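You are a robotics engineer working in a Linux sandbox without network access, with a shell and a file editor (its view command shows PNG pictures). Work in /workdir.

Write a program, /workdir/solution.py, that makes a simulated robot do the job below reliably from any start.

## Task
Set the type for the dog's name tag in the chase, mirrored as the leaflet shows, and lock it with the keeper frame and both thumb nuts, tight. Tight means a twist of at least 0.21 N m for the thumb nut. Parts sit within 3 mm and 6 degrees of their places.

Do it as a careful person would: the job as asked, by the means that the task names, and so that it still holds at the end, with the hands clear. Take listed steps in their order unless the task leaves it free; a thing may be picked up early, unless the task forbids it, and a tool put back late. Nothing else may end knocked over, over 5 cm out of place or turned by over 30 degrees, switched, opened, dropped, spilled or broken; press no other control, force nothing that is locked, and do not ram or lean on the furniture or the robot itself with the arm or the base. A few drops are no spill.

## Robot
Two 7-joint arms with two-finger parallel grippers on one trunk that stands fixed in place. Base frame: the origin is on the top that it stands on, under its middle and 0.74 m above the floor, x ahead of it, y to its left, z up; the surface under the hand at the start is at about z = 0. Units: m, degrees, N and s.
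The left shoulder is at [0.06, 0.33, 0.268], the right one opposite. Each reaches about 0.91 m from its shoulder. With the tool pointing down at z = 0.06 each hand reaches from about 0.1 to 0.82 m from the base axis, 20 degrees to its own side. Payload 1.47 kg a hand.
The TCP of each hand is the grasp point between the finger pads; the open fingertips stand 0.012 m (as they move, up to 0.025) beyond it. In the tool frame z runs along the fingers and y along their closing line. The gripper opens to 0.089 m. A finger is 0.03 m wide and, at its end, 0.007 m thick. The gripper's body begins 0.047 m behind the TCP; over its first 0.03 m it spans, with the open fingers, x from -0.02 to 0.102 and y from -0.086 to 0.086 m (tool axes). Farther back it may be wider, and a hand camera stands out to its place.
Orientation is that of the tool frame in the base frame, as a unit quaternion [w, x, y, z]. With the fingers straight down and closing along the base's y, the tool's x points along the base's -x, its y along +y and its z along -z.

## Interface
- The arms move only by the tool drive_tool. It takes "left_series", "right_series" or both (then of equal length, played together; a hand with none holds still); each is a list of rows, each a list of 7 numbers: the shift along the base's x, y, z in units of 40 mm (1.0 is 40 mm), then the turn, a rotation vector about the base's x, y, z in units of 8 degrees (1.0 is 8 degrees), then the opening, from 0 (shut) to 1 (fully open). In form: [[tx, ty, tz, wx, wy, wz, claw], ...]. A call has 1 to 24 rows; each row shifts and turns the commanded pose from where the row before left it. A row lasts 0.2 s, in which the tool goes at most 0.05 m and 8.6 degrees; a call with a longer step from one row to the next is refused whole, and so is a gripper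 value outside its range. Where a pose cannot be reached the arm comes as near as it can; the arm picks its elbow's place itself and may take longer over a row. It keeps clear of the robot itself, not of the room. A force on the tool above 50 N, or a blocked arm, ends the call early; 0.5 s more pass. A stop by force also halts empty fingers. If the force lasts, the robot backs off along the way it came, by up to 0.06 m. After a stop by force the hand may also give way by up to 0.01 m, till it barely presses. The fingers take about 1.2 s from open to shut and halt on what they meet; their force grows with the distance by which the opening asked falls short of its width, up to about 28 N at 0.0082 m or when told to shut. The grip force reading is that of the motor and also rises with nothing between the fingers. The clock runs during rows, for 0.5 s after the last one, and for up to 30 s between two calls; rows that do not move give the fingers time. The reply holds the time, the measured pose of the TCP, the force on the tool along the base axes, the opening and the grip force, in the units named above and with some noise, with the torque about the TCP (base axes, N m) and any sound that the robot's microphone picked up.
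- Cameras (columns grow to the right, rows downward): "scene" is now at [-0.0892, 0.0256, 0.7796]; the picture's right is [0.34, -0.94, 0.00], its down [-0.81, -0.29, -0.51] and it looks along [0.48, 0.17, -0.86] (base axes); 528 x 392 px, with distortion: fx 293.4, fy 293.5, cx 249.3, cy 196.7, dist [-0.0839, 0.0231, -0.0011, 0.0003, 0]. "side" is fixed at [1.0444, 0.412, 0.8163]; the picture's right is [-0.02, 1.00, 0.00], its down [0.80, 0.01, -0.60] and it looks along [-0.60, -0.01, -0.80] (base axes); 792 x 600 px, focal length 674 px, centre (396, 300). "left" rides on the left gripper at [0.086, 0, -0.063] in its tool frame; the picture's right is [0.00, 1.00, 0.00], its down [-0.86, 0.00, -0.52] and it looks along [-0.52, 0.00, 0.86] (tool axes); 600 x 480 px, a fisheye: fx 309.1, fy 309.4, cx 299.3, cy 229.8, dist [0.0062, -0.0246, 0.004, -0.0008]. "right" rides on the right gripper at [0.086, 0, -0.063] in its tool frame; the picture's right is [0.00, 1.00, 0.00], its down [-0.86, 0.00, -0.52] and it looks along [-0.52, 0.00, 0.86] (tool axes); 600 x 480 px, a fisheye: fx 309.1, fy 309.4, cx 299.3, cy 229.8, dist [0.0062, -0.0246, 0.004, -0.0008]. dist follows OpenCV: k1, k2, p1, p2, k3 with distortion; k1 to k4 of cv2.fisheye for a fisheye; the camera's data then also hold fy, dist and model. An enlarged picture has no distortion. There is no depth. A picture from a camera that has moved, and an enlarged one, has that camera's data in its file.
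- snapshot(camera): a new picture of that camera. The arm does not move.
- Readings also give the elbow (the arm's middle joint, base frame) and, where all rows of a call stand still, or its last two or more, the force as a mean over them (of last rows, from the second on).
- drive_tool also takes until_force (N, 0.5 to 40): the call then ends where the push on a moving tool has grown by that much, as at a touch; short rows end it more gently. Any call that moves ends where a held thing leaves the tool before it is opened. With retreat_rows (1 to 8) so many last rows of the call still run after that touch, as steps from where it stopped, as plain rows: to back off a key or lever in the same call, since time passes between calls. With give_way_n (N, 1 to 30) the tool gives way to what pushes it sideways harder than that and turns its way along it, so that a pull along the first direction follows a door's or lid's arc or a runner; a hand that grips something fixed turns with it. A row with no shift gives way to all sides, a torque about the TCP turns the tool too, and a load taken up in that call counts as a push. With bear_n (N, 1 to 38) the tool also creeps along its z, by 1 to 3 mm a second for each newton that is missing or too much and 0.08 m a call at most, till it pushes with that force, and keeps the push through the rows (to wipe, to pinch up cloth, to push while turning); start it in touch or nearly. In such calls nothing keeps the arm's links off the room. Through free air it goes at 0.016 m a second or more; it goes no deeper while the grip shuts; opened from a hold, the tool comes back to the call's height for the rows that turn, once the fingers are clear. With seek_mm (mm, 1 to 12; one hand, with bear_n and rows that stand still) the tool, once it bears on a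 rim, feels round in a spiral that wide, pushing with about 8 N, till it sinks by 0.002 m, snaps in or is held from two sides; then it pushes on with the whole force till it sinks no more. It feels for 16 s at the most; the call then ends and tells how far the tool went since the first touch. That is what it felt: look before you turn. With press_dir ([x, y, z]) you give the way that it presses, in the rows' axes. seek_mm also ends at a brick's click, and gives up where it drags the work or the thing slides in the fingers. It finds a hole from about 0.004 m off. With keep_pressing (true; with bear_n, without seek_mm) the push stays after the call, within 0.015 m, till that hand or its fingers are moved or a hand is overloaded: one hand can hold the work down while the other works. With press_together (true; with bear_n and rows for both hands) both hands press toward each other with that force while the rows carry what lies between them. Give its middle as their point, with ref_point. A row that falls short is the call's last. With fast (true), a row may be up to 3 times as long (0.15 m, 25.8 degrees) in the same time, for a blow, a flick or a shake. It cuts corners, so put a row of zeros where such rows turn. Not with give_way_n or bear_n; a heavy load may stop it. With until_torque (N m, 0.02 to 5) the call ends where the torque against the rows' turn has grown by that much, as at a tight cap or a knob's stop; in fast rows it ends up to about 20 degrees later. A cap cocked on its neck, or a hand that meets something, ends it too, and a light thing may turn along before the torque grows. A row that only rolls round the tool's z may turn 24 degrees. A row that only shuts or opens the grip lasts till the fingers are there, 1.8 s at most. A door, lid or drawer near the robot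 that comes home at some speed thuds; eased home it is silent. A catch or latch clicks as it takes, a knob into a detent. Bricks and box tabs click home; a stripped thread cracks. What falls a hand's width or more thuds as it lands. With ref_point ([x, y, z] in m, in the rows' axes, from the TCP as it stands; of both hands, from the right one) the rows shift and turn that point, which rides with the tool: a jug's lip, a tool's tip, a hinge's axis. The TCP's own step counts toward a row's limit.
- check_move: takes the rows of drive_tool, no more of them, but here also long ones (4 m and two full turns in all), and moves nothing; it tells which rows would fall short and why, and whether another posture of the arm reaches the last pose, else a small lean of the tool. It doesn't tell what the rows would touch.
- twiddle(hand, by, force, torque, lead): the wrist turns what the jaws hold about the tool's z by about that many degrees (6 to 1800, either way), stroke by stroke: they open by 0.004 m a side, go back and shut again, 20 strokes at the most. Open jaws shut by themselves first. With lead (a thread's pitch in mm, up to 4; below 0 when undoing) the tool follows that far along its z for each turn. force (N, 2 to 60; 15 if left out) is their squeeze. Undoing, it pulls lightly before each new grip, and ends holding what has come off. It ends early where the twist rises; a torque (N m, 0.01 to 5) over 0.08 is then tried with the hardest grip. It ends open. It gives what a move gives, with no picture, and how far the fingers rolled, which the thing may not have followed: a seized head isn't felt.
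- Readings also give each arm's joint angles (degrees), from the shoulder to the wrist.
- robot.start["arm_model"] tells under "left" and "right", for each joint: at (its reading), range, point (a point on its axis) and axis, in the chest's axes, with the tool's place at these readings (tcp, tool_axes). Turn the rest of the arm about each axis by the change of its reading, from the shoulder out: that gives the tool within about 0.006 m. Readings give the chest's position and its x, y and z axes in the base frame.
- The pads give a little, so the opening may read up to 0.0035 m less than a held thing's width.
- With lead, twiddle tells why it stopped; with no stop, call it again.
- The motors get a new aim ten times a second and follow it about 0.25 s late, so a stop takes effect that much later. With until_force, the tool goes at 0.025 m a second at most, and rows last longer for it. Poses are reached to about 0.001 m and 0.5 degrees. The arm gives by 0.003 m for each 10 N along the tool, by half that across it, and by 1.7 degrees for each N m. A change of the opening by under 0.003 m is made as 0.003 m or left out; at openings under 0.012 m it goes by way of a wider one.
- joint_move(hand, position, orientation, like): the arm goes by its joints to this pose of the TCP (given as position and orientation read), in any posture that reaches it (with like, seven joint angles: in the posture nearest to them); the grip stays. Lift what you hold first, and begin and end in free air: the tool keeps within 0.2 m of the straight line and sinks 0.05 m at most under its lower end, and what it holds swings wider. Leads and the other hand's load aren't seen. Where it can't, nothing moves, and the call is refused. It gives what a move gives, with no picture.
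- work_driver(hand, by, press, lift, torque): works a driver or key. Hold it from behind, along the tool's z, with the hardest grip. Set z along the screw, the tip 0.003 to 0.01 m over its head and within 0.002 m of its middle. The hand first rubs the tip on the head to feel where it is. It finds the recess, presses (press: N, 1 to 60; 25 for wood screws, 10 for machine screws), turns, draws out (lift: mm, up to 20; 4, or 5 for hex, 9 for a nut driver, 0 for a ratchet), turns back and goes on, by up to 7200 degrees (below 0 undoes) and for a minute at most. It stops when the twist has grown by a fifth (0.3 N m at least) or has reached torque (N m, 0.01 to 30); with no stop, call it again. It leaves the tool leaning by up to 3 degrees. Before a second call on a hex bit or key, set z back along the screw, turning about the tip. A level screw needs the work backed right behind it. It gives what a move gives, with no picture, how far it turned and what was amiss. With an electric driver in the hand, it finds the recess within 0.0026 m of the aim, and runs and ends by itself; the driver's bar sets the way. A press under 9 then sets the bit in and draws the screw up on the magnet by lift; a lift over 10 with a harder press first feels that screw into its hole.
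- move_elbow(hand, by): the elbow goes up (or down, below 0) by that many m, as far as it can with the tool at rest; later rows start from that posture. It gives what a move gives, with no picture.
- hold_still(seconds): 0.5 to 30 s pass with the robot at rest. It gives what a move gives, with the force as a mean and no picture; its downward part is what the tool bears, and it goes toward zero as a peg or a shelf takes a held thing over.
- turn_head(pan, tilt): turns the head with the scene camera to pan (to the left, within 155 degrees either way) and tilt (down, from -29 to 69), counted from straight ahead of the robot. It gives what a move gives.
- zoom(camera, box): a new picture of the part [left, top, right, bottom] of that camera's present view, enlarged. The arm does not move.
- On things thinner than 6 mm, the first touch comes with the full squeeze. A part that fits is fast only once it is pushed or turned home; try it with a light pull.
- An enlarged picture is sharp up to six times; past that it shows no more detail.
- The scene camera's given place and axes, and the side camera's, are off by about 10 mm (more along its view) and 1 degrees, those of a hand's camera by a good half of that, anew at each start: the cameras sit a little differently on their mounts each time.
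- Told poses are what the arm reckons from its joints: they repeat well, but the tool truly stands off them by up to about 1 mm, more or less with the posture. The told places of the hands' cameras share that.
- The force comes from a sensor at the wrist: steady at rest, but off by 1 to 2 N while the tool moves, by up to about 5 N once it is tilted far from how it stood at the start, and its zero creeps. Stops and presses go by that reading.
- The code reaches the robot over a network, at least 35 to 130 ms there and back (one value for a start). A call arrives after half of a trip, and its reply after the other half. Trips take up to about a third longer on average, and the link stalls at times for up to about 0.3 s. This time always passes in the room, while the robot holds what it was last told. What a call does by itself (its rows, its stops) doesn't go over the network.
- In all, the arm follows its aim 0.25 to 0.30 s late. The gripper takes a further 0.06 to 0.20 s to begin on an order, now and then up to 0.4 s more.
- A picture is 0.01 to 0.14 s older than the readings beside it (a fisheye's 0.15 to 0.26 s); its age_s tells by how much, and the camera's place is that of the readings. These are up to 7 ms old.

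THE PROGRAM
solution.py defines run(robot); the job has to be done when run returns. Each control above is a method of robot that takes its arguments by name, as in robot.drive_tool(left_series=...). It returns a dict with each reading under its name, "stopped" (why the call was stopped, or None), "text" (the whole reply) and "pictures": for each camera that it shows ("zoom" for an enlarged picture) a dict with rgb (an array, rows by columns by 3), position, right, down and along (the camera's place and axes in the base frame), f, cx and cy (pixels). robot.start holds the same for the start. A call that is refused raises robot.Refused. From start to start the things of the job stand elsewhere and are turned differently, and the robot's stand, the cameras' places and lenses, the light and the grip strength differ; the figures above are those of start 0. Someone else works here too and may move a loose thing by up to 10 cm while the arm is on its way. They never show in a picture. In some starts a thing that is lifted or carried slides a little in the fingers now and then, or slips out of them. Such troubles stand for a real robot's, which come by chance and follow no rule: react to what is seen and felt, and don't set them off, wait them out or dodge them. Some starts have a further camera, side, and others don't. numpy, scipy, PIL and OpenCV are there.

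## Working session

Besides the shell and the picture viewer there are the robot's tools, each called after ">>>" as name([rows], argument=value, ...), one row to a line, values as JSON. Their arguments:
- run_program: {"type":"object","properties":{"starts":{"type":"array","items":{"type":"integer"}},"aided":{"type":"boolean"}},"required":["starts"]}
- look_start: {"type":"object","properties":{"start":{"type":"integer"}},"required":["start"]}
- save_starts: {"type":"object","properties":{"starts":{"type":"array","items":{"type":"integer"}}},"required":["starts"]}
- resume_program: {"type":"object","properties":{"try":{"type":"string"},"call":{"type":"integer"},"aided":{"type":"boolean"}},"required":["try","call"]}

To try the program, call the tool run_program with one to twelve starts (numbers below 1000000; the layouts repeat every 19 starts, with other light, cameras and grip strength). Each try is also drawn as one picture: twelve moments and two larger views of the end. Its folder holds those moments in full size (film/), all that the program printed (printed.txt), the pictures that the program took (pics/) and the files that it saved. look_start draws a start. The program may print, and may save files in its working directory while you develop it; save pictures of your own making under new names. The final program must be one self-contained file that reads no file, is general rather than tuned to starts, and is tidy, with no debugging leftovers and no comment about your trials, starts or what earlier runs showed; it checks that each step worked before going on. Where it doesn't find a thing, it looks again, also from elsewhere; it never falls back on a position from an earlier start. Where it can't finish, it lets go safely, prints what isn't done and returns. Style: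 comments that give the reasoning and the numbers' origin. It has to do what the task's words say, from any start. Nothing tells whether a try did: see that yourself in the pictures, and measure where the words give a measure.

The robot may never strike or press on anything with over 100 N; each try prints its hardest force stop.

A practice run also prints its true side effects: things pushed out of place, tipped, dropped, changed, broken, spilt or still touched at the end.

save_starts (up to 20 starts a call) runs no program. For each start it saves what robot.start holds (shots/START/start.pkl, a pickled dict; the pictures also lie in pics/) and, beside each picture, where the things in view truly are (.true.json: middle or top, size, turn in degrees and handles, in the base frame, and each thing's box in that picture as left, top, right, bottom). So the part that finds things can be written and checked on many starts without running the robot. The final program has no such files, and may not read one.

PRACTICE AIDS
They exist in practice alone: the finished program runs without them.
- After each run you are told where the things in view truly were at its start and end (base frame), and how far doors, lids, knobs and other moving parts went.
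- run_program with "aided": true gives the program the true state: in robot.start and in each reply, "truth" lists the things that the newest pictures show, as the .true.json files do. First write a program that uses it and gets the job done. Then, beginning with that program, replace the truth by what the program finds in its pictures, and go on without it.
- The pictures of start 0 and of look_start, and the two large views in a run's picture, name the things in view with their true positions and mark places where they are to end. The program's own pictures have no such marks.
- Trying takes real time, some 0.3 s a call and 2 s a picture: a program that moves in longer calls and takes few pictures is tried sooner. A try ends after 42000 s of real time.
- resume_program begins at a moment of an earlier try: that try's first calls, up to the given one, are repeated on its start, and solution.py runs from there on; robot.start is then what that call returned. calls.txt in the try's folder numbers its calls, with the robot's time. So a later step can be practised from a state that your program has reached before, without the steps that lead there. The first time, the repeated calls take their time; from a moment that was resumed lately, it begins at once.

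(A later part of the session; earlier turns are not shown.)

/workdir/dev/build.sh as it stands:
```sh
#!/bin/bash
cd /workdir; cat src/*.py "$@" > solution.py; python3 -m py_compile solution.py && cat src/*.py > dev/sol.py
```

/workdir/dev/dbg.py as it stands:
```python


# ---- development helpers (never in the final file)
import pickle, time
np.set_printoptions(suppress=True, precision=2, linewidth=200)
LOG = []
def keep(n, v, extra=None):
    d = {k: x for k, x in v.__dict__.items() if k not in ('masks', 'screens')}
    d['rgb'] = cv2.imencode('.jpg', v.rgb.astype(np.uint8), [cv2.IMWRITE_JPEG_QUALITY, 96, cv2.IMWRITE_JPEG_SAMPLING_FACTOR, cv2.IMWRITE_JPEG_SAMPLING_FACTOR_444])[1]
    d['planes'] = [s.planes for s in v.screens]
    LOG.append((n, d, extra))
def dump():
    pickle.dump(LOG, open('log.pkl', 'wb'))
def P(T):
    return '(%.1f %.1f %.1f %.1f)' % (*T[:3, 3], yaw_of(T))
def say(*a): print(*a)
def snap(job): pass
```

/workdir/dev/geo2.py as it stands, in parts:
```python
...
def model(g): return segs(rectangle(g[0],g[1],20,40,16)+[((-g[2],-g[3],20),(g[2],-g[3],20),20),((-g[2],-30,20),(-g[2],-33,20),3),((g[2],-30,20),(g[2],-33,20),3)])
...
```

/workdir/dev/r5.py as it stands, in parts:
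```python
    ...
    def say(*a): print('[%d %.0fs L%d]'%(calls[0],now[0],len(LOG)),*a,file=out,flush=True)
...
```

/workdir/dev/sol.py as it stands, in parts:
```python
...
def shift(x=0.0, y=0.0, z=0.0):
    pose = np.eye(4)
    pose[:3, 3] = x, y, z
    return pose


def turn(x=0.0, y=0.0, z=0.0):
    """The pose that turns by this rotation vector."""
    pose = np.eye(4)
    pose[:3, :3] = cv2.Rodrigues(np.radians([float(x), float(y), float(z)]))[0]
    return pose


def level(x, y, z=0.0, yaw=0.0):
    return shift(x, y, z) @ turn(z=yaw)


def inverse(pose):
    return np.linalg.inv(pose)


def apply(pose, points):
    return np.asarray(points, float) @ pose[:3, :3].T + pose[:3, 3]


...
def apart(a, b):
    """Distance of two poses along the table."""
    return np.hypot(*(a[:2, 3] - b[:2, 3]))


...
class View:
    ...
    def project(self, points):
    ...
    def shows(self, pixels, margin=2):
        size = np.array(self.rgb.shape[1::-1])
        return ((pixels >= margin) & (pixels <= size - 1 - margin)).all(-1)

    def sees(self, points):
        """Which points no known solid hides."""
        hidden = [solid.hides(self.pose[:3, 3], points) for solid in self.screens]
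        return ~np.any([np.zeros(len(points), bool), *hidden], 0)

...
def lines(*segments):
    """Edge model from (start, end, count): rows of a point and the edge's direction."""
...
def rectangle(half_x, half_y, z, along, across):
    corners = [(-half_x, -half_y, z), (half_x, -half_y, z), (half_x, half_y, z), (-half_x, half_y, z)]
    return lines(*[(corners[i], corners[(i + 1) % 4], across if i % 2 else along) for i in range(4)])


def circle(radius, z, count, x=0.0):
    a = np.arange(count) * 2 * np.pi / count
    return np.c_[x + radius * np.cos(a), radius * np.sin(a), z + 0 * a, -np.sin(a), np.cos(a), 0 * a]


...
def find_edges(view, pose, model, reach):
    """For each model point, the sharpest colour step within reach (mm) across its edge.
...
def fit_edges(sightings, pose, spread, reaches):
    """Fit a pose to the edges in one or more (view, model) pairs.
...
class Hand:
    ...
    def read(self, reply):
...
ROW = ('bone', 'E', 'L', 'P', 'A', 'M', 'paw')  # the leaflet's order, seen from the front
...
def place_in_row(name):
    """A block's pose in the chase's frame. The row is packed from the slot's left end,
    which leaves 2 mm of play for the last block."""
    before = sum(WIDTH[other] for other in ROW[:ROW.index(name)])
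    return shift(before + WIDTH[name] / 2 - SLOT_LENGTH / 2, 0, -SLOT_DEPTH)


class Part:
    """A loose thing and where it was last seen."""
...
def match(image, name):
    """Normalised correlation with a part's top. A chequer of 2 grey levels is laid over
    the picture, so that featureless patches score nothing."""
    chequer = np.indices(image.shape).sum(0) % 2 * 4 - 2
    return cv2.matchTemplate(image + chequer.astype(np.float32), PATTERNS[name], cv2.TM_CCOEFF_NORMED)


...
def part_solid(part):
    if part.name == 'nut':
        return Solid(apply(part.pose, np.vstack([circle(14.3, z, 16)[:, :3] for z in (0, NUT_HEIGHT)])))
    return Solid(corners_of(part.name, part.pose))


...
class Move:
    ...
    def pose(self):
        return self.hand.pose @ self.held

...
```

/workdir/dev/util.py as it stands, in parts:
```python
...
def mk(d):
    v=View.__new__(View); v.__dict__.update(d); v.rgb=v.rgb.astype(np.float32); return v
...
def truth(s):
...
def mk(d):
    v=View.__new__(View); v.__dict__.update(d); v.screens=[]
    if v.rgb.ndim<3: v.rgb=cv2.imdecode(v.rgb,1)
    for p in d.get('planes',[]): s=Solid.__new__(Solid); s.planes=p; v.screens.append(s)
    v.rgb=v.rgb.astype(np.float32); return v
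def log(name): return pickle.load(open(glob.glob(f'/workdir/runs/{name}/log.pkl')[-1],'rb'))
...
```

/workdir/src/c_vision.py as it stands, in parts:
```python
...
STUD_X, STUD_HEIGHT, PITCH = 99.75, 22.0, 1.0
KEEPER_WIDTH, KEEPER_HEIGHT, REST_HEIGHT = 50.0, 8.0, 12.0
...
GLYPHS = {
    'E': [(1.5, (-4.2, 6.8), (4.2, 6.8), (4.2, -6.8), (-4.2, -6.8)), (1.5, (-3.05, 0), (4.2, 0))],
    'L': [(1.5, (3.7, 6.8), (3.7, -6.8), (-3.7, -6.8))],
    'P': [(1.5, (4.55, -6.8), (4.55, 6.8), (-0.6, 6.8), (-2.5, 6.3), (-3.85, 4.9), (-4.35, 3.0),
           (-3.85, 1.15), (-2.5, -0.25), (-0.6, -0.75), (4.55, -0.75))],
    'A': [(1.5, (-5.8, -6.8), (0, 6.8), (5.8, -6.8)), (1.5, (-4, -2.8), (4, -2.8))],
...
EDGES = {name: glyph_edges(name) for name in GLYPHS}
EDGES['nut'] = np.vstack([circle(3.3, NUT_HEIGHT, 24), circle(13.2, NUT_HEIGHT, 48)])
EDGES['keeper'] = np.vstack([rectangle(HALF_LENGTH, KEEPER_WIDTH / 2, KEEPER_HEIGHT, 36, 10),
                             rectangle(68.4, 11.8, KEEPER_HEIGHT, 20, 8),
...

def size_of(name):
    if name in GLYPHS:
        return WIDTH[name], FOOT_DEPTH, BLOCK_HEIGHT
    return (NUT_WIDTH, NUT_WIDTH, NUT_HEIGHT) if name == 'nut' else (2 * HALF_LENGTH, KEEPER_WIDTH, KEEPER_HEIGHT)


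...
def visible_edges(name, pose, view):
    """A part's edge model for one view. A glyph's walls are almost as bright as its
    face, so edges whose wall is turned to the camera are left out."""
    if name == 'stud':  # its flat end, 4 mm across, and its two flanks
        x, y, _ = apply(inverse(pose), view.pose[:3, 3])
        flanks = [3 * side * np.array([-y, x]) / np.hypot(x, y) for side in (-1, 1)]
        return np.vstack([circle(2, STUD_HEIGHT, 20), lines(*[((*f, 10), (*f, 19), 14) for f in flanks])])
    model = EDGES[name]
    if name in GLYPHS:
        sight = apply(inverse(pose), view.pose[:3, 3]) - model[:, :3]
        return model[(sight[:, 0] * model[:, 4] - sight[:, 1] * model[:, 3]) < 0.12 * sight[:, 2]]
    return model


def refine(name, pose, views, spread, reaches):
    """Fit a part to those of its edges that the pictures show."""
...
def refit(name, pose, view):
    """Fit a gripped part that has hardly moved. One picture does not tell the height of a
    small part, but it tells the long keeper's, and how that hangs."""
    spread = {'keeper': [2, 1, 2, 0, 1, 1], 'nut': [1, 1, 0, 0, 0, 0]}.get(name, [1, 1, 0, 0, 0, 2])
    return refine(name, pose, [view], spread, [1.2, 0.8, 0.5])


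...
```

```bash
cd /workdir && cat runs/022_start31/say.txt | cut -c1-170 | head -120
```

```text
[24 28s L1] chase (320.0 -203.2 21.2 -45.0) (504.3 -54.7 0.0 -47.5) [array([2.57, 1.46, 7.8 ]), array([ -2.5 ,   1.13, -13.22])]
[107 57s L1] (510.3 -54.7 0.0 -46.5) [('keeper', '(655.2 -358.8 12.0 167.3)', 1.0), ('nut', '(451.3 -353.3 0.0 0.0)', 0.99), ('nut', '(451.3 -226.0 0.0 0.0)', 0.99), ('bo
[115 74s L3] bone left (0, 0.0, 0.0) 21 True
[117 79s L4]   at grasp (202.2 -183.7 0.0 -129.4) (202.3 -183.4 -0.3 -129.3) 1.0
[120 82s L5]   gripped 22.0 (0.3 -0.1 -0.2 0.1) 1.0
[126 87s L8]   chase (320.3 -203.6 20.6 -44.9)
[128 91s L9]   chase (318.8 -202.7 20.6 -45.0)
[132 95s L11]   in True (0.7 -0.0 0.9 -0.2) [-0.53  1.72  4.8 ]
[133 97s L11]   slid False (1.1 0.5 1.6 -0.0)
[136 100s L12]   set (1.4 0.5 0.0 -0.1) 1.0
[141 106s L14] E left (180, -15, 0) 8 False
[143 112s L15]   at grasp (131.7 -32.1 0.0 -148.9) (131.3 -32.3 -0.3 -149.1) 1.0
[146 115s L16]   gripped 22.0 (-2.4 -0.1 -0.4 0.2) 0.85
[148 117s L17]   hold? 22.0 (2.6 -0.0 -0.0 -0.4) 1.0
[148 117s L17]   tracked [-6.43 -0.01  1.82  0.   -7.75  0.  ] 0.99
[151 121s L18]   hold? 22.0 (-2.0 0.1 -0.0 -0.9) 0.81
[151 121s L18]   tracked [ 3.95  0.05 -0.99 -0.04  2.81 -0.02] 0.82
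[153 127s L18]   down True (242.4 -281.6 -0.0 -105.1)
[159 132s L20] E left (180, 0, -9.350000000000001) 35 True
[161 136s L21]   at grasp (242.7 -280.9 0.0 -105.4) (242.5 -280.9 0.1 -105.4) 1.0
[164 139s L22]   gripped 22.0 (0.0 -0.0 0.2 0.1) 1.0
[170 150s L25]   chase (319.9 -203.6 20.7 -45.0)
[172 153s L26]   chase (320.1 -204.0 20.9 -45.0)
[176 157s L28]   in False (1.0 -0.5 1.1 0.0) [0.66 0.74 4.11]
[177 159s L28]   slid False (-0.2 -0.3 1.2 0.0)
[180 163s L29]   set (0.5 -0.1 0.0 -0.0) 1.0
[185 171s L31] L left (180, 0, -10.100000000000001) 36 True
[187 175s L32]   at grasp (274.9 29.4 0.0 -97.7) (274.8 29.6 0.3 -97.7) 1.0
[190 178s L33]   gripped 22.0 (0.1 0.2 -0.6 0.1) 0.97
[195 188s L35]   hold? 22.0 (0.5 0.5 0.0 0.1) 0.47
[195 188s L35]   tracked [-0.31 -0.14  3.65 -0.    1.76  0.  ] 1.0
[196 188s L36]   chase (319.7 -203.7 20.8 -45.0)
[198 192s L37]   chase (319.8 -204.0 20.9 -45.0)
[202 196s L39]   in False (-0.3 -0.0 0.7 -0.1) [-0.45  2.55  4.67]
[203 198s L39]   slid False (-0.1 0.1 0.8 -0.0)
[206 201s L40]   set (0.8 -0.1 0.0 -0.2) 1.0
[211 209s L42] P left (180, 0, -8.600000000000001) 36 True
[213 214s L43]   at grasp (253.0 -234.6 0.0 -115.1) (253.2 -234.2 0.7 -115.6) 0.98
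[216 216s L44]   gripped 22.0 (-0.4 0.1 -0.0 -0.3) 0.88
[222 226s L47]   chase (319.9 -203.6 20.5 -45.0)
[224 230s L48]   chase (319.5 -204.1 20.4 -45.0)
[228 234s L50]   in True (0.9 0.5 2.4 0.2) [-0.49  2.62  6.2 ]
[229 236s L50]   slid False (-0.8 0.3 3.0 0.2)
[232 239s L51]   set (1.0 0.3 0.0 0.5) 1.0
[237 245s L53] A left (180, 0, -7.600000000000001) 36 True
[239 250s L54]   at grasp (235.9 -68.8 0.0 151.2) (235.9 -68.7 0.0 151.3) 0.98
[242 253s L55]   gripped 22.0 (0.4 0.0 0.3 0.1) 0.98
[247 261s L57]   hold? 22.0 (-1.7 0.1 0.0 0.4) 0.93
[247 261s L57]   tracked [-1.32 -0.05  2.23  0.   -0.29  0.  ] 0.96
[248 261s L58]   chase (319.9 -203.9 20.8 -45.0)
[250 265s L59]   chase (319.8 -204.2 21.0 -45.0)
[254 269s L61]   in False (1.4 0.2 0.3 0.1) [1.   1.77 3.32]
[255 271s L61]   slid False (0.5 0.2 0.1 0.3)
[258 275s L62]   set (-0.1 0.1 0.0 -0.0) 1.0
[263 279s L64] M left (180, 0, -6.600000000000001) 37 True
[265 283s L65]   at grasp (395.2 -112.0 0.0 49.8) (395.3 -111.8 -0.0 49.9) 1.0
[268 286s L66]   gripped 22.0 (0.2 0.2 -0.2 0.5) 0.98
[274 292s L69]   chase (319.8 -203.3 20.7 -45.0)
[276 296s L70]   chase (319.8 -203.7 21.2 -45.0)
[280 300s L72]   in False (0.7 -0.1 0.6 0.1) [-0.28  2.12  3.14]
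[281 302s L72]   slid False (-0.1 -0.3 0.7 0.3)
[284 306s L73]   set (0.1 -0.1 0.0 0.0) 1.0
[289 311s L75] paw left (180, 0, -6.100000000000001) 37 True
[291 316s L76]   at grasp (314.2 -83.4 0.0 127.8) (314.1 -83.4 -0.1 127.7) 1.0
[294 319s L77]   gripped 22.0 (0.8 0.2 -0.7 0.0) 1.0
[300 326s L80]   chase (319.9 -203.8 20.6 -45.0)
[302 330s L81]   chase (320.4 -204.7 20.9 -45.0)
[306 333s L83]   in True (-0.4 -0.3 9.3 -0.0) [-0.5  1.5 -0.5]
[311 337s L85]   in True (-0.6 0.3 9.1 0.1) [-0.3  1.4 -0.2]
[316 341s L87]   in True (-0.5 0.5 9.6 0.1) [-0.3  1.2 -0.2]
[321 346s L89]   in True (-0.5 -0.1 9.3 0.1) [ 0.   1.2 -0.1]
[326 351s L91]   in True (-0.8 0.3 1.2 0.1) [-1.24  3.44  4.48]
[329 354s L92]   set (1.0 0.7 0.0 0.1) 1.0
[336 364s L93] keeper right (0, 0.0, 0.0) 26 True
[338 371s L94]   at grasp (647.1 -354.1 9.1 -12.3) (646.6 -354.6 9.6 -12.4) 0.94
[341 374s L95]   gripped 50.0 (-0.1 0.0 -0.2 0.0) 0.9
[347 381s L98]   chase (319.3 -203.3 20.8 -45.2)
[350 382s L100]   chase (319.2 -203.2 20.1 -45.2)
[354 389s L102]   in True (-0.5 -0.2 -0.1 -0.0) [ 0.   0.5 -1.4]
[357 393s L103]   set (-0.1 0.3 0.3 -0.1) 0.74
[363 398s L105] nut right (0, 0.0, 0.0) 17 True
[365 404s L106]   at grasp (448.1 -225.1 0.0 0.0) (447.4 -225.1 -1.0 0.0) 1.0
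[368 406s L107]   gripped 27.2 (-0.3 -0.0 0.4 -0.5) 1.0
[374 414s L109]   stud (249.7 -133.5 21.2 -45.0) 0.98
[376 415s L110]   stud (249.4 -134.0 21.2 -45.0) 0.94
[376 415s L110]   stud (248.6 -132.8 19.4 -45.0) 0.99
[380 419s L112]   in True (-0.3 -0.2 6.2 0.0) [ 0.5  0.2 -0.7]
[385 424s L114]   in True (0.3 -0.1 0.3 -0.0) [-0.6  0.   0.2]
[389 431s L115]   stroke (0.3 0.1 15.4 -117.1) 1.0 0 -131.9
[395 445s L116]   stroke (0.5 0.2 14.4 -118.7) 0.94 0 -133.9
[401 457s L117]   stroke (0.7 0.2 13.6 -120.2) 0.97 0 -134.9
[407 470s L118]   stroke (0.5 0.1 12.8 -124.5) 0.97 0 -134.0
[413 483s L119]   stroke (0.6 0.1 11.9 -124.9) 0.99 0 -135.7
[419 496s L120]   stroke (0.8 0.3 11.1 -126.6) 1.0 0 -135.1
[425 508s L121]   stroke (0.6 0.4 10.1 -128.5) 0.99 0 -134.6
[432 526s L122]   stroke (0.5 0.2 9.5 -128.9) 0.99 0 -134.1
[436 532s L122]     tw [-0.05  0.04  0.2 ] [0.33 0.1  0.  ]
[437 533s L122]     tw [-0.13  0.08  0.14] [ 0.16  0.12 -0.14]
[438 534s L122]     tw [ 0.04 -0.01  0.05] [-0.52  0.27 -0.19]
[439 536s L122]     tw [ 0.05 -0.07  0.03] [ 0.06  0.11 -0.22]
[440 537s L122]     tw [-0.05  0.    0.23] [-0.51  0.22 -0.16]
[441 538s L122]     tw [-0.05  0.06  0.17] [-0.37  0.33 -0.26]
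[442 540s L122]     tw [ 0.   -0.06  0.34] [-0.27  0.17 -0.05]
[443 541s L122]     tw [-0.03  0.    0.21] [ 0.06  0.07 -0.01]
[444 542s L122]     tw [ 0.   -0.05  0.27] [-0.03  0.57 -0.56]
[445 543s L122]     tw [ 0.   -0.09  0.09] [ 0.06  0.24 -0.01]
[446 544s L122]     tw [-0.02  0.02  0.15] [-0.13  0.5   0.06]
[447 546s L122]     tw [ 0.03 -0.03  0.08] [-0.3   0.35 -0.05]
[448 547s L122]     tw [-0.07  0.02  0.  ] [ 0.04  0.17 -0.07]
[449 548s L122]     tw [ 0.05 -0.11  0.13] [-0.27  0.45 -0.37]
[452 551s L123]   stroke (0.4 0.4 9.4 -110.4) 0.94 0.13 -151.7
[455 556s L123]     tw [ 0.04 -0.06  0.09] [-0.04 -0.27 -0.01]
[456 557s L123]     tw [-0.16 -0.11  0.05] [-0.07 -0.19 -0.17]
[457 558s L123]     tw [0.09 0.05 0.08] [-0.13 -0.1  -0.29]
[458 559s L123]     tw [-0.05 -0.04 -0.16] [-0.01 -0.1  -0.24]
[459 560s L123]     tw [0.07 0.03 0.26] [-0.04 -0.51 -0.18]
[460 562s L123]     tw [-0.15  0.04  0.36] [ 0.05 -0.16  0.22]
[462 563s L124]   stroke (0.6 0.2 9.3 -134.1) 0.99 0.36 -129.7
[469 571s L126] nut right (0, 0.0, 0.0) 9 True
[471 575s L127]   at grasp (450.9 -354.8 0.0 0.0) (450.5 -355.1 -0.4 0.0) 1.0
```

```bash
cd /workdir && cat runs/021_start27/say.txt | cut -c1-200 | grep -n -i -E "trouble|sound|stop|hold|tracked|recover" | head -60; ls runs/021_start27 runs/021_start27/pics | head -20; du -sh runs; df -h /workdir | tail -1
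```

```text
61:[314 326s L83]   hold? 50.2 (0.6 -0.0 -0.0 -0.1) 0.78
62:[314 326s L83]   tracked [-1.38 -0.12  0.63  0.   -0.24  0.  ] 0.78
64:[317 329s L85]   hold? 50.2 (0.6 -0.0 -0.0 0.1) 0.83
65:[317 329s L85]   tracked [ 4.08 -0.02 -0.35  0.   -0.53  0.  ] 0.88
73:[344 366s L96]   SOUND joint_move heard thud
74:[344 366s L96]   STOP joint_move stopped (right hand): the held thing left the tool; the commanded pose is now the measured one
75:[344 366s L96]   TROUBLE stopped (right hand): the held thing left the tool; the commanded pose is now the measured one
76:[344 366s L96]   recover 0.0 (337.5 -84.5 127.2 29.7)
98:[451 481s L119]   TROUBLE the nut does not come tight
99:[451 481s L119]   recover 28.1 (250.6 -133.1 67.3 -174.2)
103:[475 511s L123]   STOP drive_tool stopped in row 6 (left hand): the held thing left the tool; the commanded pose is now the measured one
104:[475 511s L123]   TROUBLE stopped in row 6 (left hand): the held thing left the tool; the commanded pose is now the measured one
105:[475 511s L123]   recover 0.0 (348.8 -78.2 92.6 0.3)
106:[501 533s L124]   TROUBLE the nut is not where it was seen
107:[524 550s L125]   TROUBLE the nut is not where it was seen
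108:[547 567s L126]   TROUBLE the nut is not where it was seen
109:[570 585s L127]   TROUBLE the nut is not where it was seen
110:[593 603s L128]   TROUBLE the nut is not where it was seen
111:[593 603s L128]   TROUBLE the nut could not be put in its place
runs/021_start27:
calls.txt
film
film.png
log.pkl
pics
printed.txt
say.txt
solution.py

runs/021_start27/pics:
000_left.json
000_left.png
000_right.json
000_right.png
000_scene.json
000_scene.png
000_side.json
000_side.png
001_left.json
1.6G	runs
/dev/vda        252G  3.1G   79G   4% /
```

```bash
cd /workdir
dev/build.sh dev/dbg.py dev/r5.py && cd dev && cat > chase_cal.py <<'EOF'
from util import *
import re
TRUE={28:(362,247,-135),29:(320,-203,-45),30:(320,-203,-45),31:(320,-203,-45),32:(320,-203,-45),33:(620,-68,0)}
def views(s):
    L=log(f'022_start{s}'); txt=open(f'../runs/022_start{s}/say.txt').read().splitlines()
    x,y,a=TRUE[s]; C=level(x,y,22,a); seated=[]; cur=None; out=[]
    for l in txt:
        m=re.match(r'\[\d+ \d+s L(\d+)\] (.*)',l); i=int(m[1])-1; r=m[2]
        w=r.split()
        if w[0] in ROW+('keeper','nut'): cur=w[0]; key=r
        if w[0]=='set' and cur in ROW: seated.append(cur)
        if w[0]=='chase' and r.startswith('  '):
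            n,d,T=L[i]; v=mk(d); v.screens+=[part_solid(Part(q,C@place_in_row(q))) for q in seated]
            out.append((cur,'hover' if 'look_at_place' in n else 'low',v,T,i))
    return C,out
if __name__=='__main__':
    G={'front':lines(((-113.25,-35,0),(113.25,-35,0),40)),'back':lines(((-113.25,35,0),(113.25,35,0),40)),'stripe':lines(((-50,-28.1,0),(50,-28.1,0),24)),
       'left':lines(((-113.25,-35,0),(-113.25,35,0),14)),'right':lines(((113.25,-35,0),(113.25,35,0),14)),'sl':lines(((-50,-29,0),(-50,-34,0),5)),'sr':lines(((50,-29,0),(50,-34,0),5))}
    for s in (28,31,33):
        C,V=views(s)
        for cur,kind,v,T,i in V:
            o=''
            for g,m in G.items():
                p=apply(C,m[:,:3]); m=m[v.shows(v.project(p),8)&v.sees(p)]
                if len(m)<3: o+=f' {g} ----- '; continue
                px,nrm,f=find_edges(v,C,m,2.0)
                ax=np.array([0,1,0]) if abs(m[0,3])>.5 else np.array([1,0,0])
                p0=v.project(apply(C,m[:,:3])); p1=v.project(apply(C,m[:,:3]+ax))
                d=((px-p0)*nrm).sum(1)/((p1-p0)*nrm).sum(1)
                o+=f' {g} {np.median(d[f]) if f.any() else np.nan:+.1f}/{f.sum():2d}'
            print(s,f'{cur:6s}{kind:6s}',apply(inverse(C),v.pose[:3,3]).round(0),o)
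EOF
python3 chase_cal.py
```

```text
28 bone  hover  [ 24.   4. 145.]  front +1.4/28 back +0.5/29 stripe +1.0/24 left -----  right -----  sl +1.3/ 5 sr +0.5/ 5
28 bone  low    [24.  3. 97.]  front +1.3/22 back +0.2/22 stripe +1.0/24 left -----  right -----  sl +1.3/ 5 sr ----- 
28 E     hover  [ 54.   5. 146.]  front +1.5/28 back +0.5/29 stripe +1.2/24 left -----  right -----  sl +1.4/ 5 sr +0.5/ 5
28 E     low    [55.  4. 98.]  front +1.1/22 back +0.1/22 stripe +0.8/19 left -----  right -----  sl -----  sr +0.7/ 5
28 L     hover  [-89.  -1. 137.]  front +0.8/30 back +0.2/28 stripe +0.5/22 left +1.0/ 6 right -----  sl +0.6/ 5 sr ----- 
28 L     low    [-89.  -2.  90.]  front +0.9/23 back +0.2/22 stripe +0.6/14 left -----  right -1.0/ 8 sl +0.9/ 5 sr ----- 
28 P     hover  [ 85.   5. 146.]  front +1.2/26 back +0.4/27 stripe +1.0/19 left -----  right +0.5/ 1 sl -----  sr +1.0/ 5
28 P     low    [84.  5. 97.]  front +1.5/21 back +0.3/21 stripe +1.2/12 left +2.8/ 3 right -----  sl -----  sr +0.6/ 5
28 A     hover  [101.   4. 146.]  front +1.3/23 back +0.3/23 stripe +1.0/14 left -----  right +0.6/14 sl -----  sr +1.3/ 5
28 A     low    [102.   4.  97.]  front +1.4/18 back +0.4/18 stripe +1.1/ 7 left +3.9/ 4 right +0.5/14 sl -----  sr +1.0/ 5
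28 M     hover  [-32.  -2. 145.]  front +1.0/29 back +0.2/28 stripe +0.8/24 left -----  right -----  sl +0.8/ 5 sr -0.1/ 5
28 M     low    [-32.  -3.  98.]  front +1.0/22 back +0.2/21 stripe +0.8/24 left -----  right -0.9/ 7 sl +1.1/ 5 sr +0.4/ 5
28 paw   hover  [-12.  -2. 147.]  front +0.9/28 back +0.1/28 stripe +0.5/22 left -----  right -----  sl -----  sr +0.3/ 5
28 paw   low    [-10.  -4.  98.]  front +1.1/22 back +0.3/21 stripe +0.8/20 left -----  right -----  sl -----  sr +0.5/ 5
28 keeperhover  [ 78.  49. 142.]  front +1.7/31 back -----  stripe -----  left -----  right +0.8/ 2 sl +2.1/ 4 sr +1.2/ 5
28 keeperhover  [ 77.  49. 111.]  front +1.2/28 back -----  stripe -----  left -----  right -----  sl -----  sr ----- 
31 bone  hover  [ 29.  -3. 146.]  front -0.0/30 back -0.8/30 stripe -0.2/24 left -----  right -----  sl +1.1/ 5 sr +0.6/ 5
31 bone  low    [29. -3. 98.]  front +0.0/23 back -0.8/23 stripe -0.2/24 left -----  right -----  sl +0.7/ 5 sr ----- 
31 E     hover  [-104.    3.  147.]  front -0.0/24 back -0.7/25 stripe -0.2/16 left +0.4/14 right -3.1/ 9 sl -0.0/ 5 sr ----- 
31 E     low    [-103.    2.   98.]  front -0.1/18 back -0.8/17 stripe -0.3/ 8 left +0.9/14 right -2.6/11 sl +0.1/ 5 sr ----- 
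31 L     hover  [-87.   2. 148.]  front -0.2/27 back -0.9/28 stripe -0.4/19 left +0.4/14 right -1.7/ 7 sl -0.1/ 5 sr ----- 
31 L     low    [-91.   3. 100.]  front -0.4/22 back -1.1/22 stripe -0.6/12 left -----  right -2.6/ 9 sl +0.0/ 5 sr ----- 
31 P     hover  [-74.   2. 147.]  front -0.0/30 back -0.7/30 stripe -0.2/23 left -----  right -----  sl +0.1/ 5 sr ----- 
31 P     low    [-74.   2.  98.]  front -0.3/22 back -1.4/23 stripe -0.5/15 left -----  right -3.2/ 8 sl -0.0/ 5 sr ----- 
31 A     hover  [-57.   2. 146.]  front -0.3/30 back -1.0/31 stripe -0.5/24 left -----  right -----  sl +0.4/ 5 sr -0.0/ 5
31 A     low    [-58.   2. 100.]  front -0.3/23 back -1.1/23 stripe -0.6/19 left -----  right -1.5/ 8 sl +0.6/ 5 sr ----- 
31 M     hover  [-37.   3. 147.]  front +0.1/30 back -0.6/31 stripe -0.2/24 left -----  right -----  sl +0.1/ 5 sr -0.5/ 5
31 M     low    [-38.   3.  99.]  front -0.2/23 back -0.9/23 stripe -0.5/24 left -----  right -1.1/ 7 sl +0.4/ 5 sr +0.1/ 5
31 paw   hover  [-18.   3. 148.]  front -0.2/29 back -0.8/29 stripe -0.4/24 left -----  right -----  sl -----  sr -0.2/ 5
31 paw   low    [-17.   2.  99.]  front -0.0/23 back -0.8/23 stripe -0.3/22 left -----  right -----  sl -----  sr -0.0/ 5
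31 keeperhover  [ 91.  47. 161.]  front +0.2/32 back -----  stripe -0.1/24 left -----  right -0.6/ 6 sl +0.6/ 5 sr +0.0/ 5
31 keeperhover  [ 92.  47. 131.]  front +0.4/30 back -----  stripe -----  left +2.8/ 2 right -0.7/ 8 sl -----  sr +0.1/ 5
33 bone  hover  [ 38.   1. 159.]  front +0.5/33 back -0.3/33 stripe +0.2/24 left -----  right -----  sl +0.3/ 5 sr -0.2/ 5
33 bone  low    [ 39.   2. 111.]  front +0.9/26 back -0.2/26 stripe +0.6/24 left -----  right -----  sl +0.2/ 5 sr -0.3/ 5
33 E     hover  [ 69.   0. 159.]  front +0.5/31 back -0.3/33 stripe +0.3/24 left -----  right -----  sl +0.3/ 5 sr -0.1/ 5
33 E     low    [ 69.   1. 110.]  front +0.8/26 back -0.3/26 stripe +0.6/21 left +2.4/ 7 right -----  sl -----  sr -0.1/ 5
33 L     hover  [-100.   -0.  158.]  front +0.5/27 back -0.3/28 stripe +0.2/20 left -0.0/14 right -2.7/ 8 sl -0.5/ 5 sr ----- 
33 L     low    [-99.  -2. 110.]  front +0.6/22 back -0.4/22 stripe +0.3/13 left +0.1/14 right -3.5/11 sl -0.6/ 5 sr ----- 
33 P     hover  [-87.  -1. 160.]  front +0.3/30 back -0.4/31 stripe +0.1/24 left +0.3/14 right -----  sl -0.4/ 5 sr -1.0/ 3
33 P     low    [-85.  -0. 111.]  front +0.3/25 back -0.5/25 stripe +0.1/16 left -----  right -2.5/ 8 sl -0.3/ 5 sr ----- 
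33 A     hover  [-69.  -1. 159.]  front +0.4/33 back -0.5/34 stripe +0.1/24 left -----  right -----  sl -0.2/ 5 sr -0.8/ 5
33 A     low    [-68.   0. 111.]  front +0.5/26 back -0.4/26 stripe +0.2/21 left -----  right -2.6/ 8 sl -0.4/ 5 sr ----- 
33 M     hover  [-50.  -0. 159.]  front +0.3/33 back -0.4/34 stripe +0.1/24 left -----  right -----  sl -0.1/ 5 sr -0.6/ 5
33 M     low    [-49.  -0. 111.]  front +0.5/26 back -0.4/25 stripe +0.2/24 left -----  right -1.6/ 6 sl +0.1/ 5 sr -0.7/ 5
33 paw   hover  [-29.  -1. 160.]  front +0.4/32 back -0.2/32 stripe +0.2/24 left -----  right -----  sl -0.3/ 5 sr -0.9/ 5
33 paw   low    [-28.  -1. 111.]  front +0.4/26 back -0.4/26 stripe +0.2/24 left -----  right -----  sl +nan/ 0 sr -0.6/ 5
33 keeperhover  [ 92.  44. 155.]  front +0.8/33 back -----  stripe +0.6/24 left -----  right -0.5/ 6 sl +0.8/ 5 sr +0.2/ 5
33 keeperhover  [ 92.  45. 126.]  front +0.9/31 back -----  stripe -----  left -----  right -0.6/ 8 sl -0.1/ 3 sr -0.5/ 4
```

```bash
cd /workdir/dev && cat > chase_cal2.py <<'EOF'
from chase_cal import *
import sol
M=np.vstack([rectangle(112.7, 34.6, 0, 40, 14), lines(((-50, -27.95, 0), (50, -27.95, 0), 24), ((-49.7, -29, 0), (-49.7, -34, 0), 8),((49.7, -29, 0), (49.7, -34, 0), 8))])
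def fit(C,vs,spread,far=1.6):
    S=[]
    for v in vs:
        p=apply(C,M[:,:3]); eye=v.pose[:3,3]
        ok=v.shows(v.project(p),8)&v.sees(p)&(np.linalg.norm((p-eye)[:,:2],axis=1)<far*(eye[2]-22))
        S.append((v,M[ok]))
    return fit_edges(S,C,spread,(2.5,1.2,0.6))
def E(C,T,al):
    d=inverse(C)@T; p=apply(d,[al,0,0])-[al,0,0]; r=Rotation.from_matrix(d[:3,:3]).as_rotvec(degrees=True); return np.r_[p,r]
for s in (28,29,30,31,32,33):
    C,V=views(s); R={}
    for k in range(0,len(V)-1,2):
        cur=V[k][0]; al=place_in_row(cur)[0,3] if cur in ROW else 0
        C0=C@level(0.8,-0.7,0.5,0.2)
        for nm,vs,sp in (('hover',[V[k][2]],[5,5,1,.3,.3,2]),('low',[V[k+1][2]],[5,5,1,.3,.3,2]),('both',[V[k][2],V[k+1][2]],[5,5,1,.3,.3,2]),('bothfix',[V[k][2],V[k+1][2]],[5,5,.3,.1,.1,2])):
            T,sh=fit(C0,vs,sp); R.setdefault(nm,[]).append(np.r_[E(C,T,al),sh])
    for nm,r in R.items():
        r=np.array(r); print(s,f'{nm:8s}','x',r[:,0].round(1),'y',r[:,1].round(1),'z',r[:,2].round(1),'rot',r[:,3:6].mean(0).round(2),r[:,6].min().round(2))
EOF
python3 chase_cal2.py
```

```text
28 hover    x [0.9 0.9 0.2 1.2 1.3 0.6 0.6 1.5] y [1.  1.1 0.4 0.8 0.7 0.5 0.3 1.1] z [-0.2 -0.2  0.3 -0.2 -0.5 -0.3  0.2 -0.3] rot [ 0.08  0.06 -0.11] 0.98
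28 low      x [0.6 1.1 0.5 0.8 1.1 0.9 0.8 1.3] y [0.7 0.7 0.5 1.  0.8 0.5 0.7 1.3] z [-0.7 -0.3  0.1 -0.5 -0.4 -0.3 -0.1  0.4] rot [ 0.03  0.   -0.06] 0.98
28 both     x [0.9 1.2 0.4 0.9 1.1 0.8 1.2 1.5] y [1.  1.3 0.5 0.9 0.8 0.5 0.4 1.5] z [-0.4 -0.5  0.2 -0.4 -0.4 -0.3 -0.1  0.6] rot [-0.1  -0.1  -0.03] 0.99
28 bothfix  x [0.9 1.2 0.4 0.9 1.1 0.8 0.7 1.5] y [0.9 1.3 0.5 0.9 0.8 0.5 0.6 1.5] z [-0.3 -0.4  0.2 -0.4 -0.4 -0.3  0.   0.5] rot [-0.25 -0.08 -0.04] 0.99
30 hover    x [ 0.1  0.5  0.1  0.2 -0.1 -0.2  0.2  0.8] y [-0.4 -0.2 -0.3 -0.3 -0.8 -0.9 -0.9 -0.1] z [ 0.2  0.2  0.3 -0.2  0.1 -0.1  0.2 -0.1] rot [-0.09  0.12 -0.03] 0.99
30 low      x [0.1 0.2 0.4 0.2 0.1 0.1 0.2 0.7] y [-0.4 -0.4 -0.3 -0.6 -0.5 -0.9 -0.9 -0.2] z [-0.1 -0.4 -0.3 -0.3 -0.  -0.4 -0.4 -0.6] rot [-0.09  0.06 -0.01] 1.0
30 both     x [ 0.1  0.3  0.3  0.3  0.2 -0.   0.2  0.8] y [-0.3 -0.3 -0.3 -0.4 -0.9 -0.9 -0.9 -0.2] z [-0.  -0.1  0.1 -0.2  0.1 -0.3 -0.2 -0.5] rot [ 0.01  0.12 -0.03] 0.99
30 bothfix  x [ 0.1  0.3  0.2  0.3  0.2 -0.   0.2  0.8] y [-0.3 -0.3 -0.3 -0.4 -0.9 -0.9 -0.9 -0.2] z [-0.  -0.1  0.  -0.3  0.1 -0.3 -0.2 -0.6] rot [ 0.06  0.09 -0.03] 0.99
31 hover    x [ 0.8 -0.2 -0.2 -0.3  0.1 -0.1 -0.   0.3] y [-0.4 -0.5 -0.7 -0.4 -0.6 -0.3 -0.5 -0.5] z [ 0.   0.1  0.1  0.1  0.2  0.1  0.2 -0.4] rot [ 0.16  0.22 -0.04] 0.99
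31 low      x [ 0.2  0.3 -0.3 -0.2  0.3  0.2  0.4  0.1] y [-0.4 -0.8 -0.7 -0.8 -0.7 -0.5 -0.4 -0.7] z [-0.3  0.1 -0.  -0.5  0.1  0.1 -0.1 -1.3] rot [ 0.21  0.07 -0.01] 0.99
31 both     x [ 0.8 -0.1 -0.3 -0.6  0.2  0.   0.3  0.2] y [-0.3 -0.5 -0.6 -0.1 -0.7 -0.3 -0.5 -0.7] z [-0.1 -0.2 -0.  -0.1  0.1  0.1 -0.  -0.9] rot [-0.53  0.14 -0.03] 0.95
31 bothfix  x [ 0.8 -0.1 -0.3 -0.6  0.2  0.   0.2  0.1] y [-0.3 -0.4 -0.6 -0.1 -0.7 -0.3 -0.5 -0.7] z [ 0.  -0.2  0.  -0.2  0.1  0.1  0.  -1. ] rot [-0.54  0.11 -0.01] 0.95
32 hover    x [0.5 0.5 0.5 0.6 0.9 1.3 1.4 0.8] y [-1.  -0.8 -0.7 -0.9 -0.6 -0.5 -0.8 -0.3] z [ 0.4  0.1  0.2  0.1 -0.1 -0.1  0.1  0.3] rot [-0.07  0.01 -0.14] 0.97
32 low      x [-0.4  0.6  0.4  0.7  0.7  0.8  1.2  0.6] y [-1.1 -1.  -0.8 -1.  -1.1 -0.5 -0.7 -0.2] z [-0.5 -0.5 -0.3 -0.3 -0.1 -0.1  0.1  0.2] rot [-0.01 -0.01 -0.15] 0.95
32 both     x [0.5 0.6 0.5 0.7 0.9 0.9 1.3 0.7] y [-0.8 -0.7 -0.6 -0.9 -0.7 -0.5 -0.8 -0.3] z [-0.1 -0.2 -0.1 -0.1 -0.3 -0.2  0.1  0.2] rot [-0.45  0.01 -0.16] 0.96
32 bothfix  x [0.5 0.6 0.4 0.7 0.9 0.9 1.3 0.7] y [-0.9 -0.7 -0.7 -0.9 -0.7 -0.5 -0.8 -0.2] z [ 0.  -0.1 -0.  -0.1 -0.1 -0.2  0.2  0.2] rot [-0.28  0.   -0.17] 0.95
33 hover    x [ 0.2  0.2 -0.6 -0.5 -0.5 -0.3 -0.5  0.3] y [ 0.2  0.3  0.1 -0.1 -0.1 -0.1 -0.   0.1] z [-0.  -0.  -0.1 -0.  -0.   0.1 -0.  -0.7] rot [ 0.01  0.13 -0.12] 0.99
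33 low      x [-0.   0.2 -0.6 -0.6 -0.6 -0.1 -0.3  0.1] y [ 0.5  0.4 -0.1 -0.  -0.1 -0.1 -0.   0.8] z [-0.4 -0.5 -0.4  0.  -0.4 -0.3 -0.1  0.4] rot [ 0.02  0.1  -0.1 ] 0.98
33 both     x [ 0.   0.2 -0.6 -0.5 -0.5 -0.2 -0.3  0.1] y [ 0.3  0.3  0.  -0.1 -0.1 -0.1 -0.   0.5] z [-0.2 -0.3 -0.4 -0.  -0.2 -0.2 -0.1  0.1] rot [ 0.06  0.12 -0.09] 0.99
33 bothfix  x [ 0.   0.2 -0.7 -0.6 -0.5 -0.2 -0.4  0.1] y [ 0.3  0.3  0.1 -0.1 -0.1 -0.1 -0.   0.5] z [-0.2 -0.3 -0.4  0.  -0.2 -0.2 -0.   0.1] rot [ 0.01  0.08 -0.09] 0.98
```

```bash
cd /workdir/dev && cat > keeper_cal.py <<'EOF'
from chase_cal import *
H=8
G={'front':lines(((-113,-25,H),(113,-25,H),40)),'back':lines(((-113,25,H),(113,25,H),40)),'wf':lines(((-68,-11.8,H),(68,-11.8,H),24)),'wb':lines(((-68,11.8,H),(68,11.8,H),24)),
   'left':lines(((-113.25,-25,H),(-113.25,25,H),14)),'right':lines(((113.25,-25,H),(113.25,25,H),14)),'wl':lines(((-68.4,-11,H),(-68.4,11,H),8)),'wr':lines(((68.4,-11,H),(68.4,11,H),8))}
for s in (28,30,31,32,33):
    L=log(f'022_start{s}'); K=[T for n,T in truth(s) if n=='keeper'][0]; x,y,a=TRUE[s]; C=level(x,y,22,a)
    for i,(n,d,T) in enumerate(L):
        v=None
        if n.startswith('look_round') and d.get('lens')=='fisheye' and T[2,3]>140 and apart(T,K)<60: pose=K
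        elif n.startswith('close_look/pick') and d.get('lens')=='fisheye': pose=K
        elif n.startswith('set_keeper'): pose=C
        else: continue
        v=mk(d); o=''
        if apply(inverse(pose),v.pose[:3,3])[0]<0: pose=pose@turn(z=180)
        for g,m in G.items():
            p=apply(pose,m[:,:3]); m=m[v.shows(v.project(p),8)&v.sees(p)]
            if len(m)<3: o+=f' {g} ----- '; continue
            px,nrm,f=find_edges(v,pose,m,2.0)
            ax=np.array([0,1,0]) if abs(m[0,3])>.5 else np.array([1,0,0])
            p0=v.project(apply(pose,m[:,:3])); p1=v.project(apply(pose,m[:,:3]+ax))
            dd=((px-p0)*nrm).sum(1)/((p1-p0)*nrm).sum(1)
            o+=f' {g} {np.median(dd[f]) if f.any() else np.nan:+.1f}/{f.sum():2d}'
        print(s,i,n[:12],apply(inverse(pose),v.pose[:3,3]).round(0),o)
EOF
python3 keeper_cal.py
```

```text
28 90 look_round/l [ 74.   6. 211.]  front +0.5/40 back -0.4/40 wf +0.5/24 wb -0.9/24 left +1.9/14 right -----  wl +1.8/ 8 wr +0.2/ 8
28 91 close_look/p [75.  2. 79.]  front +0.9/38 back -0.3/38 wf +0.3/24 wb +0.0/24 left +2.0/14 right -----  wl +2.9/ 8 wr -0.3/ 8
28 92 close_look/p [76.  4. 79.]  front +1.2/32 back -0.1/32 wf +0.7/24 wb +0.2/24 left +2.4/14 right -----  wl +3.3/ 8 wr -0.3/ 8
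28 102 set_keeper/i [ 77.   4. 179.]  front +0.5/40 back -0.1/40 wf +0.2/19 wb +0.7/13 left +2.2/13 right -----  wl +nan/ 0 wr +0.7/ 8
30 86 look_round/l [ 84.  -3. 225.]  front +1.2/40 back +0.4/40 wf +1.1/24 wb +0.2/24 left +2.0/14 right +0.3/14 wl +1.6/ 8 wr +0.4/ 8
30 87 close_look/p [88. -1. 93.]  front +1.0/39 back -0.2/40 wf +0.9/24 wb +0.4/24 left +4.1/14 right -----  wl +3.1/ 8 wr -0.0/ 8
30 88 close_look/p [88. -3. 94.]  front +0.8/32 back -0.1/33 wf +0.9/23 wb +0.4/24 left +3.4/14 right -----  wl +2.9/ 8 wr +0.0/ 8
30 96 set_keeper/i [ 88.  -5. 194.]  front -0.3/36 back -0.3/40 wf -0.3/15 wb +0.3/17 left +2.4/13 right +0.5/14 wl +nan/ 0 wr +1.1/ 8
31 92 look_round/l [101.  -1. 229.]  front +1.4/40 back +0.3/40 wf +1.2/24 wb +0.4/24 left +2.5/14 right -0.1/14 wl +1.8/ 8 wr +0.5/ 8
31 93 close_look/p [91.  4. 97.]  front +1.1/36 back -0.3/40 wf +0.7/24 wb -0.2/19 left +4.8/14 right -----  wl +3.6/ 8 wr +0.3/ 8
31 94 close_look/p [92.  2. 97.]  front +1.1/32 back -0.1/34 wf +0.9/24 wb -0.1/23 left +4.4/14 right -----  wl +3.4/ 8 wr +0.4/ 8
31 102 set_keeper/i [ 90.   0. 198.]  front -0.5/34 back -0.4/36 wf -0.3/21 wb -0.3/19 left +1.1/13 right -0.6/14 wl +nan/ 0 wr -0.2/ 8
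32 88 look_round/l [ 81.  -2. 214.]  front +1.4/40 back +0.8/40 wf +1.5/24 wb +0.7/24 left +2.0/14 right +1.3/14 wl +1.6/ 8 wr +1.1/ 8
32 89 close_look/p [87. -0. 83.]  front +0.2/39 back -0.4/40 wf +0.2/24 wb +0.1/24 left +2.4/14 right -----  wl +2.3/ 8 wr +0.6/ 8
32 90 close_look/p [86. -0. 82.]  front +0.3/33 back -0.0/33 wf +0.4/24 wb +0.3/24 left +2.7/14 right -----  wl +2.3/ 8 wr +0.4/ 8
32 98 set_keeper/i [ 86.  -2. 181.]  front +0.2/34 back -0.0/40 wf -0.5/17 wb +0.0/16 left +2.0/13 right +0.8/14 wl +nan/ 0 wr +1.3/ 8
33 85 close_look/p [  2.  -2. 122.]  front +0.6/39 back -0.9/40 wf -0.2/24 wb -0.4/24 left -----  right -1.2/14 wl +1.0/ 8 wr -0.7/ 8
33 86 close_look/p [  3.  -1. 121.]  front +0.7/34 back -0.5/35 wf +0.3/24 wb -0.2/24 left -----  right -0.2/14 wl +1.3/ 8 wr +0.2/ 8
33 90 close_look/p [131. 196.  79.]  front -----  back -----  wf -----  wb -----  left -----  right -----  wl -----  wr ----- 
33 91 close_look/p [131. 198.  81.]  front -----  back -----  wf -----  wb -----  left -----  right -----  wl -----  wr ----- 
33 99 set_keeper/i [ 92.   1. 191.]  front +0.9/40 back +0.7/40 wf +0.3/19 wb +0.6/18 left +1.6/12 right -0.2/14 wl +0.4/ 2 wr +0.2/ 8
```

```bash
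cd /workdir && python3 - <<'EOF'
import re
p='src/c_vision.py'; s=open(p).read()
a=s.index("EDGES['keeper'] ="); b=s.index("def size_of")
s=s[:a]+"""# The plates' edges are rounded and show 0.4 to 0.5 mm inside their sizes.
EDGES['keeper'] = np.vstack([rectangle(112.7, 24.55, KEEPER_HEIGHT, 36, 10), rectangle(68.4, 11.6, KEEPER_HEIGHT, 20, 8),
                             circle(3.6, KEEPER_HEIGHT, 8, STUD_X), circle(3.6, KEEPER_HEIGHT, 8, -STUD_X)])
EDGES['chase'] = np.vstack([rectangle(112.7, 34.6, 0, 40, 14), lines(
    ((-50, -27.95, 0), (50, -27.95, 0), 24), ((-49.7, -29, 0), (-49.7, -34, 0), 8), ((49.7, -29, 0), (49.7, -34, 0), 8))])


"""+s[b:]
s=s.replace("""    model = EDGES[name]
    if name in GLYPHS:
        sight = apply(inverse(pose), view.pose[:3, 3]) - model[:, :3]
        return model[(sight[:, 0] * model[:, 4] - sight[:, 1] * model[:, 3]) < 0.12 * sight[:, 2]]
    return model
""","""    model = EDGES[name]
    sight = apply(inverse(pose), view.pose[:3, 3]) - model[:, :3]
    facing = (sight[:, 0] * model[:, 4] - sight[:, 1] * model[:, 3]) / sight[:, 2]
    return model[facing < 0.12 if name in GLYPHS else np.abs(facing) < 1.6]
""").replace('''    face, so edges whose wall is turned to the camera are left out."""''','''    face, so edges whose wall is turned to the camera are left out; so are edges seen
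    at a grazing angle, where a small error of height makes a large one of place."""''')
open(p,'w').write(s)
EOF
dev/build.sh dev/dbg.py dev/r5.py; cd dev; cat > keeper_cal2.py <<'EOF'
from chase_cal import *
def E(C,T):
    d=inverse(C)@T; return np.r_[d[:3,3],Rotation.from_matrix(d[:3,:3]).as_rotvec(degrees=True)]
for s in (28,30,31,32,33):
    L=log(f'022_start{s}'); K=[T for n,T in truth(s) if n=='keeper'][0]; x,y,a=TRUE[s]; C=level(x,y,22,a); hv=None
    for i,(n,d,T) in enumerate(L):
        if n.startswith('look_round') and d.get('lens')=='fisheye' and T[2,3]>140 and apart(T,K)<90:
            hv=mk(d); p,sh=refine('keeper',K@shift(1,1,-1),[hv],[3,3,3,0,0,2],[3,1.5,.7]); print(s,i,'hover',E(K,p),round(sh,2)); p0=p
        elif n.startswith('close_look/pick') and d.get('lens')=='fisheye' and hv is not None:
            v=mk(d); p,sh=refine('keeper',p0,[hv,v],[2,2,2,0,0,2],[1.4,.8,.5]); p,sh=refine('keeper',p,[v],[1,1,0,0,0,2],[.8,.5]); q,sh2=refit('keeper',p,v); print(s,i,'  stereo',E(K,p),round(sh,2),'refit',E(K,q),round(sh2,2))
        elif n.startswith('set_keeper'):
            p,sh=refine('keeper',C,[mk(d)],[1,1,1,0,0,1],[1.5,.8,.5]); print(s,i,'  set',E(C,p),round(sh,2))
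EOF
python3 keeper_cal2.py
```

```text
28 90 hover [ 0.14  0.02 -1.32  0.    0.   -0.13] 0.99
28 91   stereo [-0.31  0.27 -0.37  0.    0.   -0.09] 0.87 refit [-0.27  0.26 -0.24 -0.   -0.09 -0.13] 0.92
28 92   stereo [-0.39  0.39 -0.9   0.    0.   -0.12] 0.92 refit [-0.33  0.47 -0.53 -0.   -0.06 -0.09] 0.89
28 102   set [ 0.7   0.34 -0.16  0.    0.    0.09] 0.72
30 86 hover [-0.74 -0.69 -0.75  0.    0.    0.3 ] 0.99
30 87   stereo [ 0.2  -0.45 -0.72  0.    0.    0.21] 0.89 refit [-0.06 -0.45 -0.51 -0.    0.47  0.24] 0.86
30 88   stereo [ 0.03 -0.4  -0.38  0.    0.    0.16] 0.92 refit [-0.18 -0.42 -0.26 -0.    0.41  0.2 ] 0.91
30 96   set [ 1.07 -0.14 -0.11  0.    0.   -0.4 ] 0.7
31 92 hover [ 0.4   0.87 -1.58  0.    0.   -0.3 ] 1.0
31 93   stereo [-0.13  0.36 -1.35  0.    0.   -0.35] 0.89 refit [-0.24  0.36 -1.24  0.    0.29 -0.35] 0.91
31 94   stereo [-0.1   0.45 -1.46  0.    0.   -0.36] 0.85 refit [-0.23  0.46 -1.36  0.    0.35 -0.38] 0.85
31 102   set [-0.17 -0.44 -0.37  0.    0.   -0.42] 0.73
32 88 hover [-1.56 -1.09  0.24  0.    0.    0.32] 0.98
32 89   stereo [-0.28 -0.48 -1.62  0.    0.    0.51] 0.65 refit [-0.84  0.1   0.45 -0.    0.33  0.36] 0.86
32 90   stereo [-0.2  -0.56 -1.14  0.    0.    0.5 ] 0.66 refit [-0.64 -0.15  0.39 -0.    0.31  0.27] 0.84
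32 98   set [ 1.31  0.07 -0.01  0.    0.   -0.29] 0.73
33 99   set [ 0.27  0.81 -0.32  0.    0.   -0.21] 0.73
```

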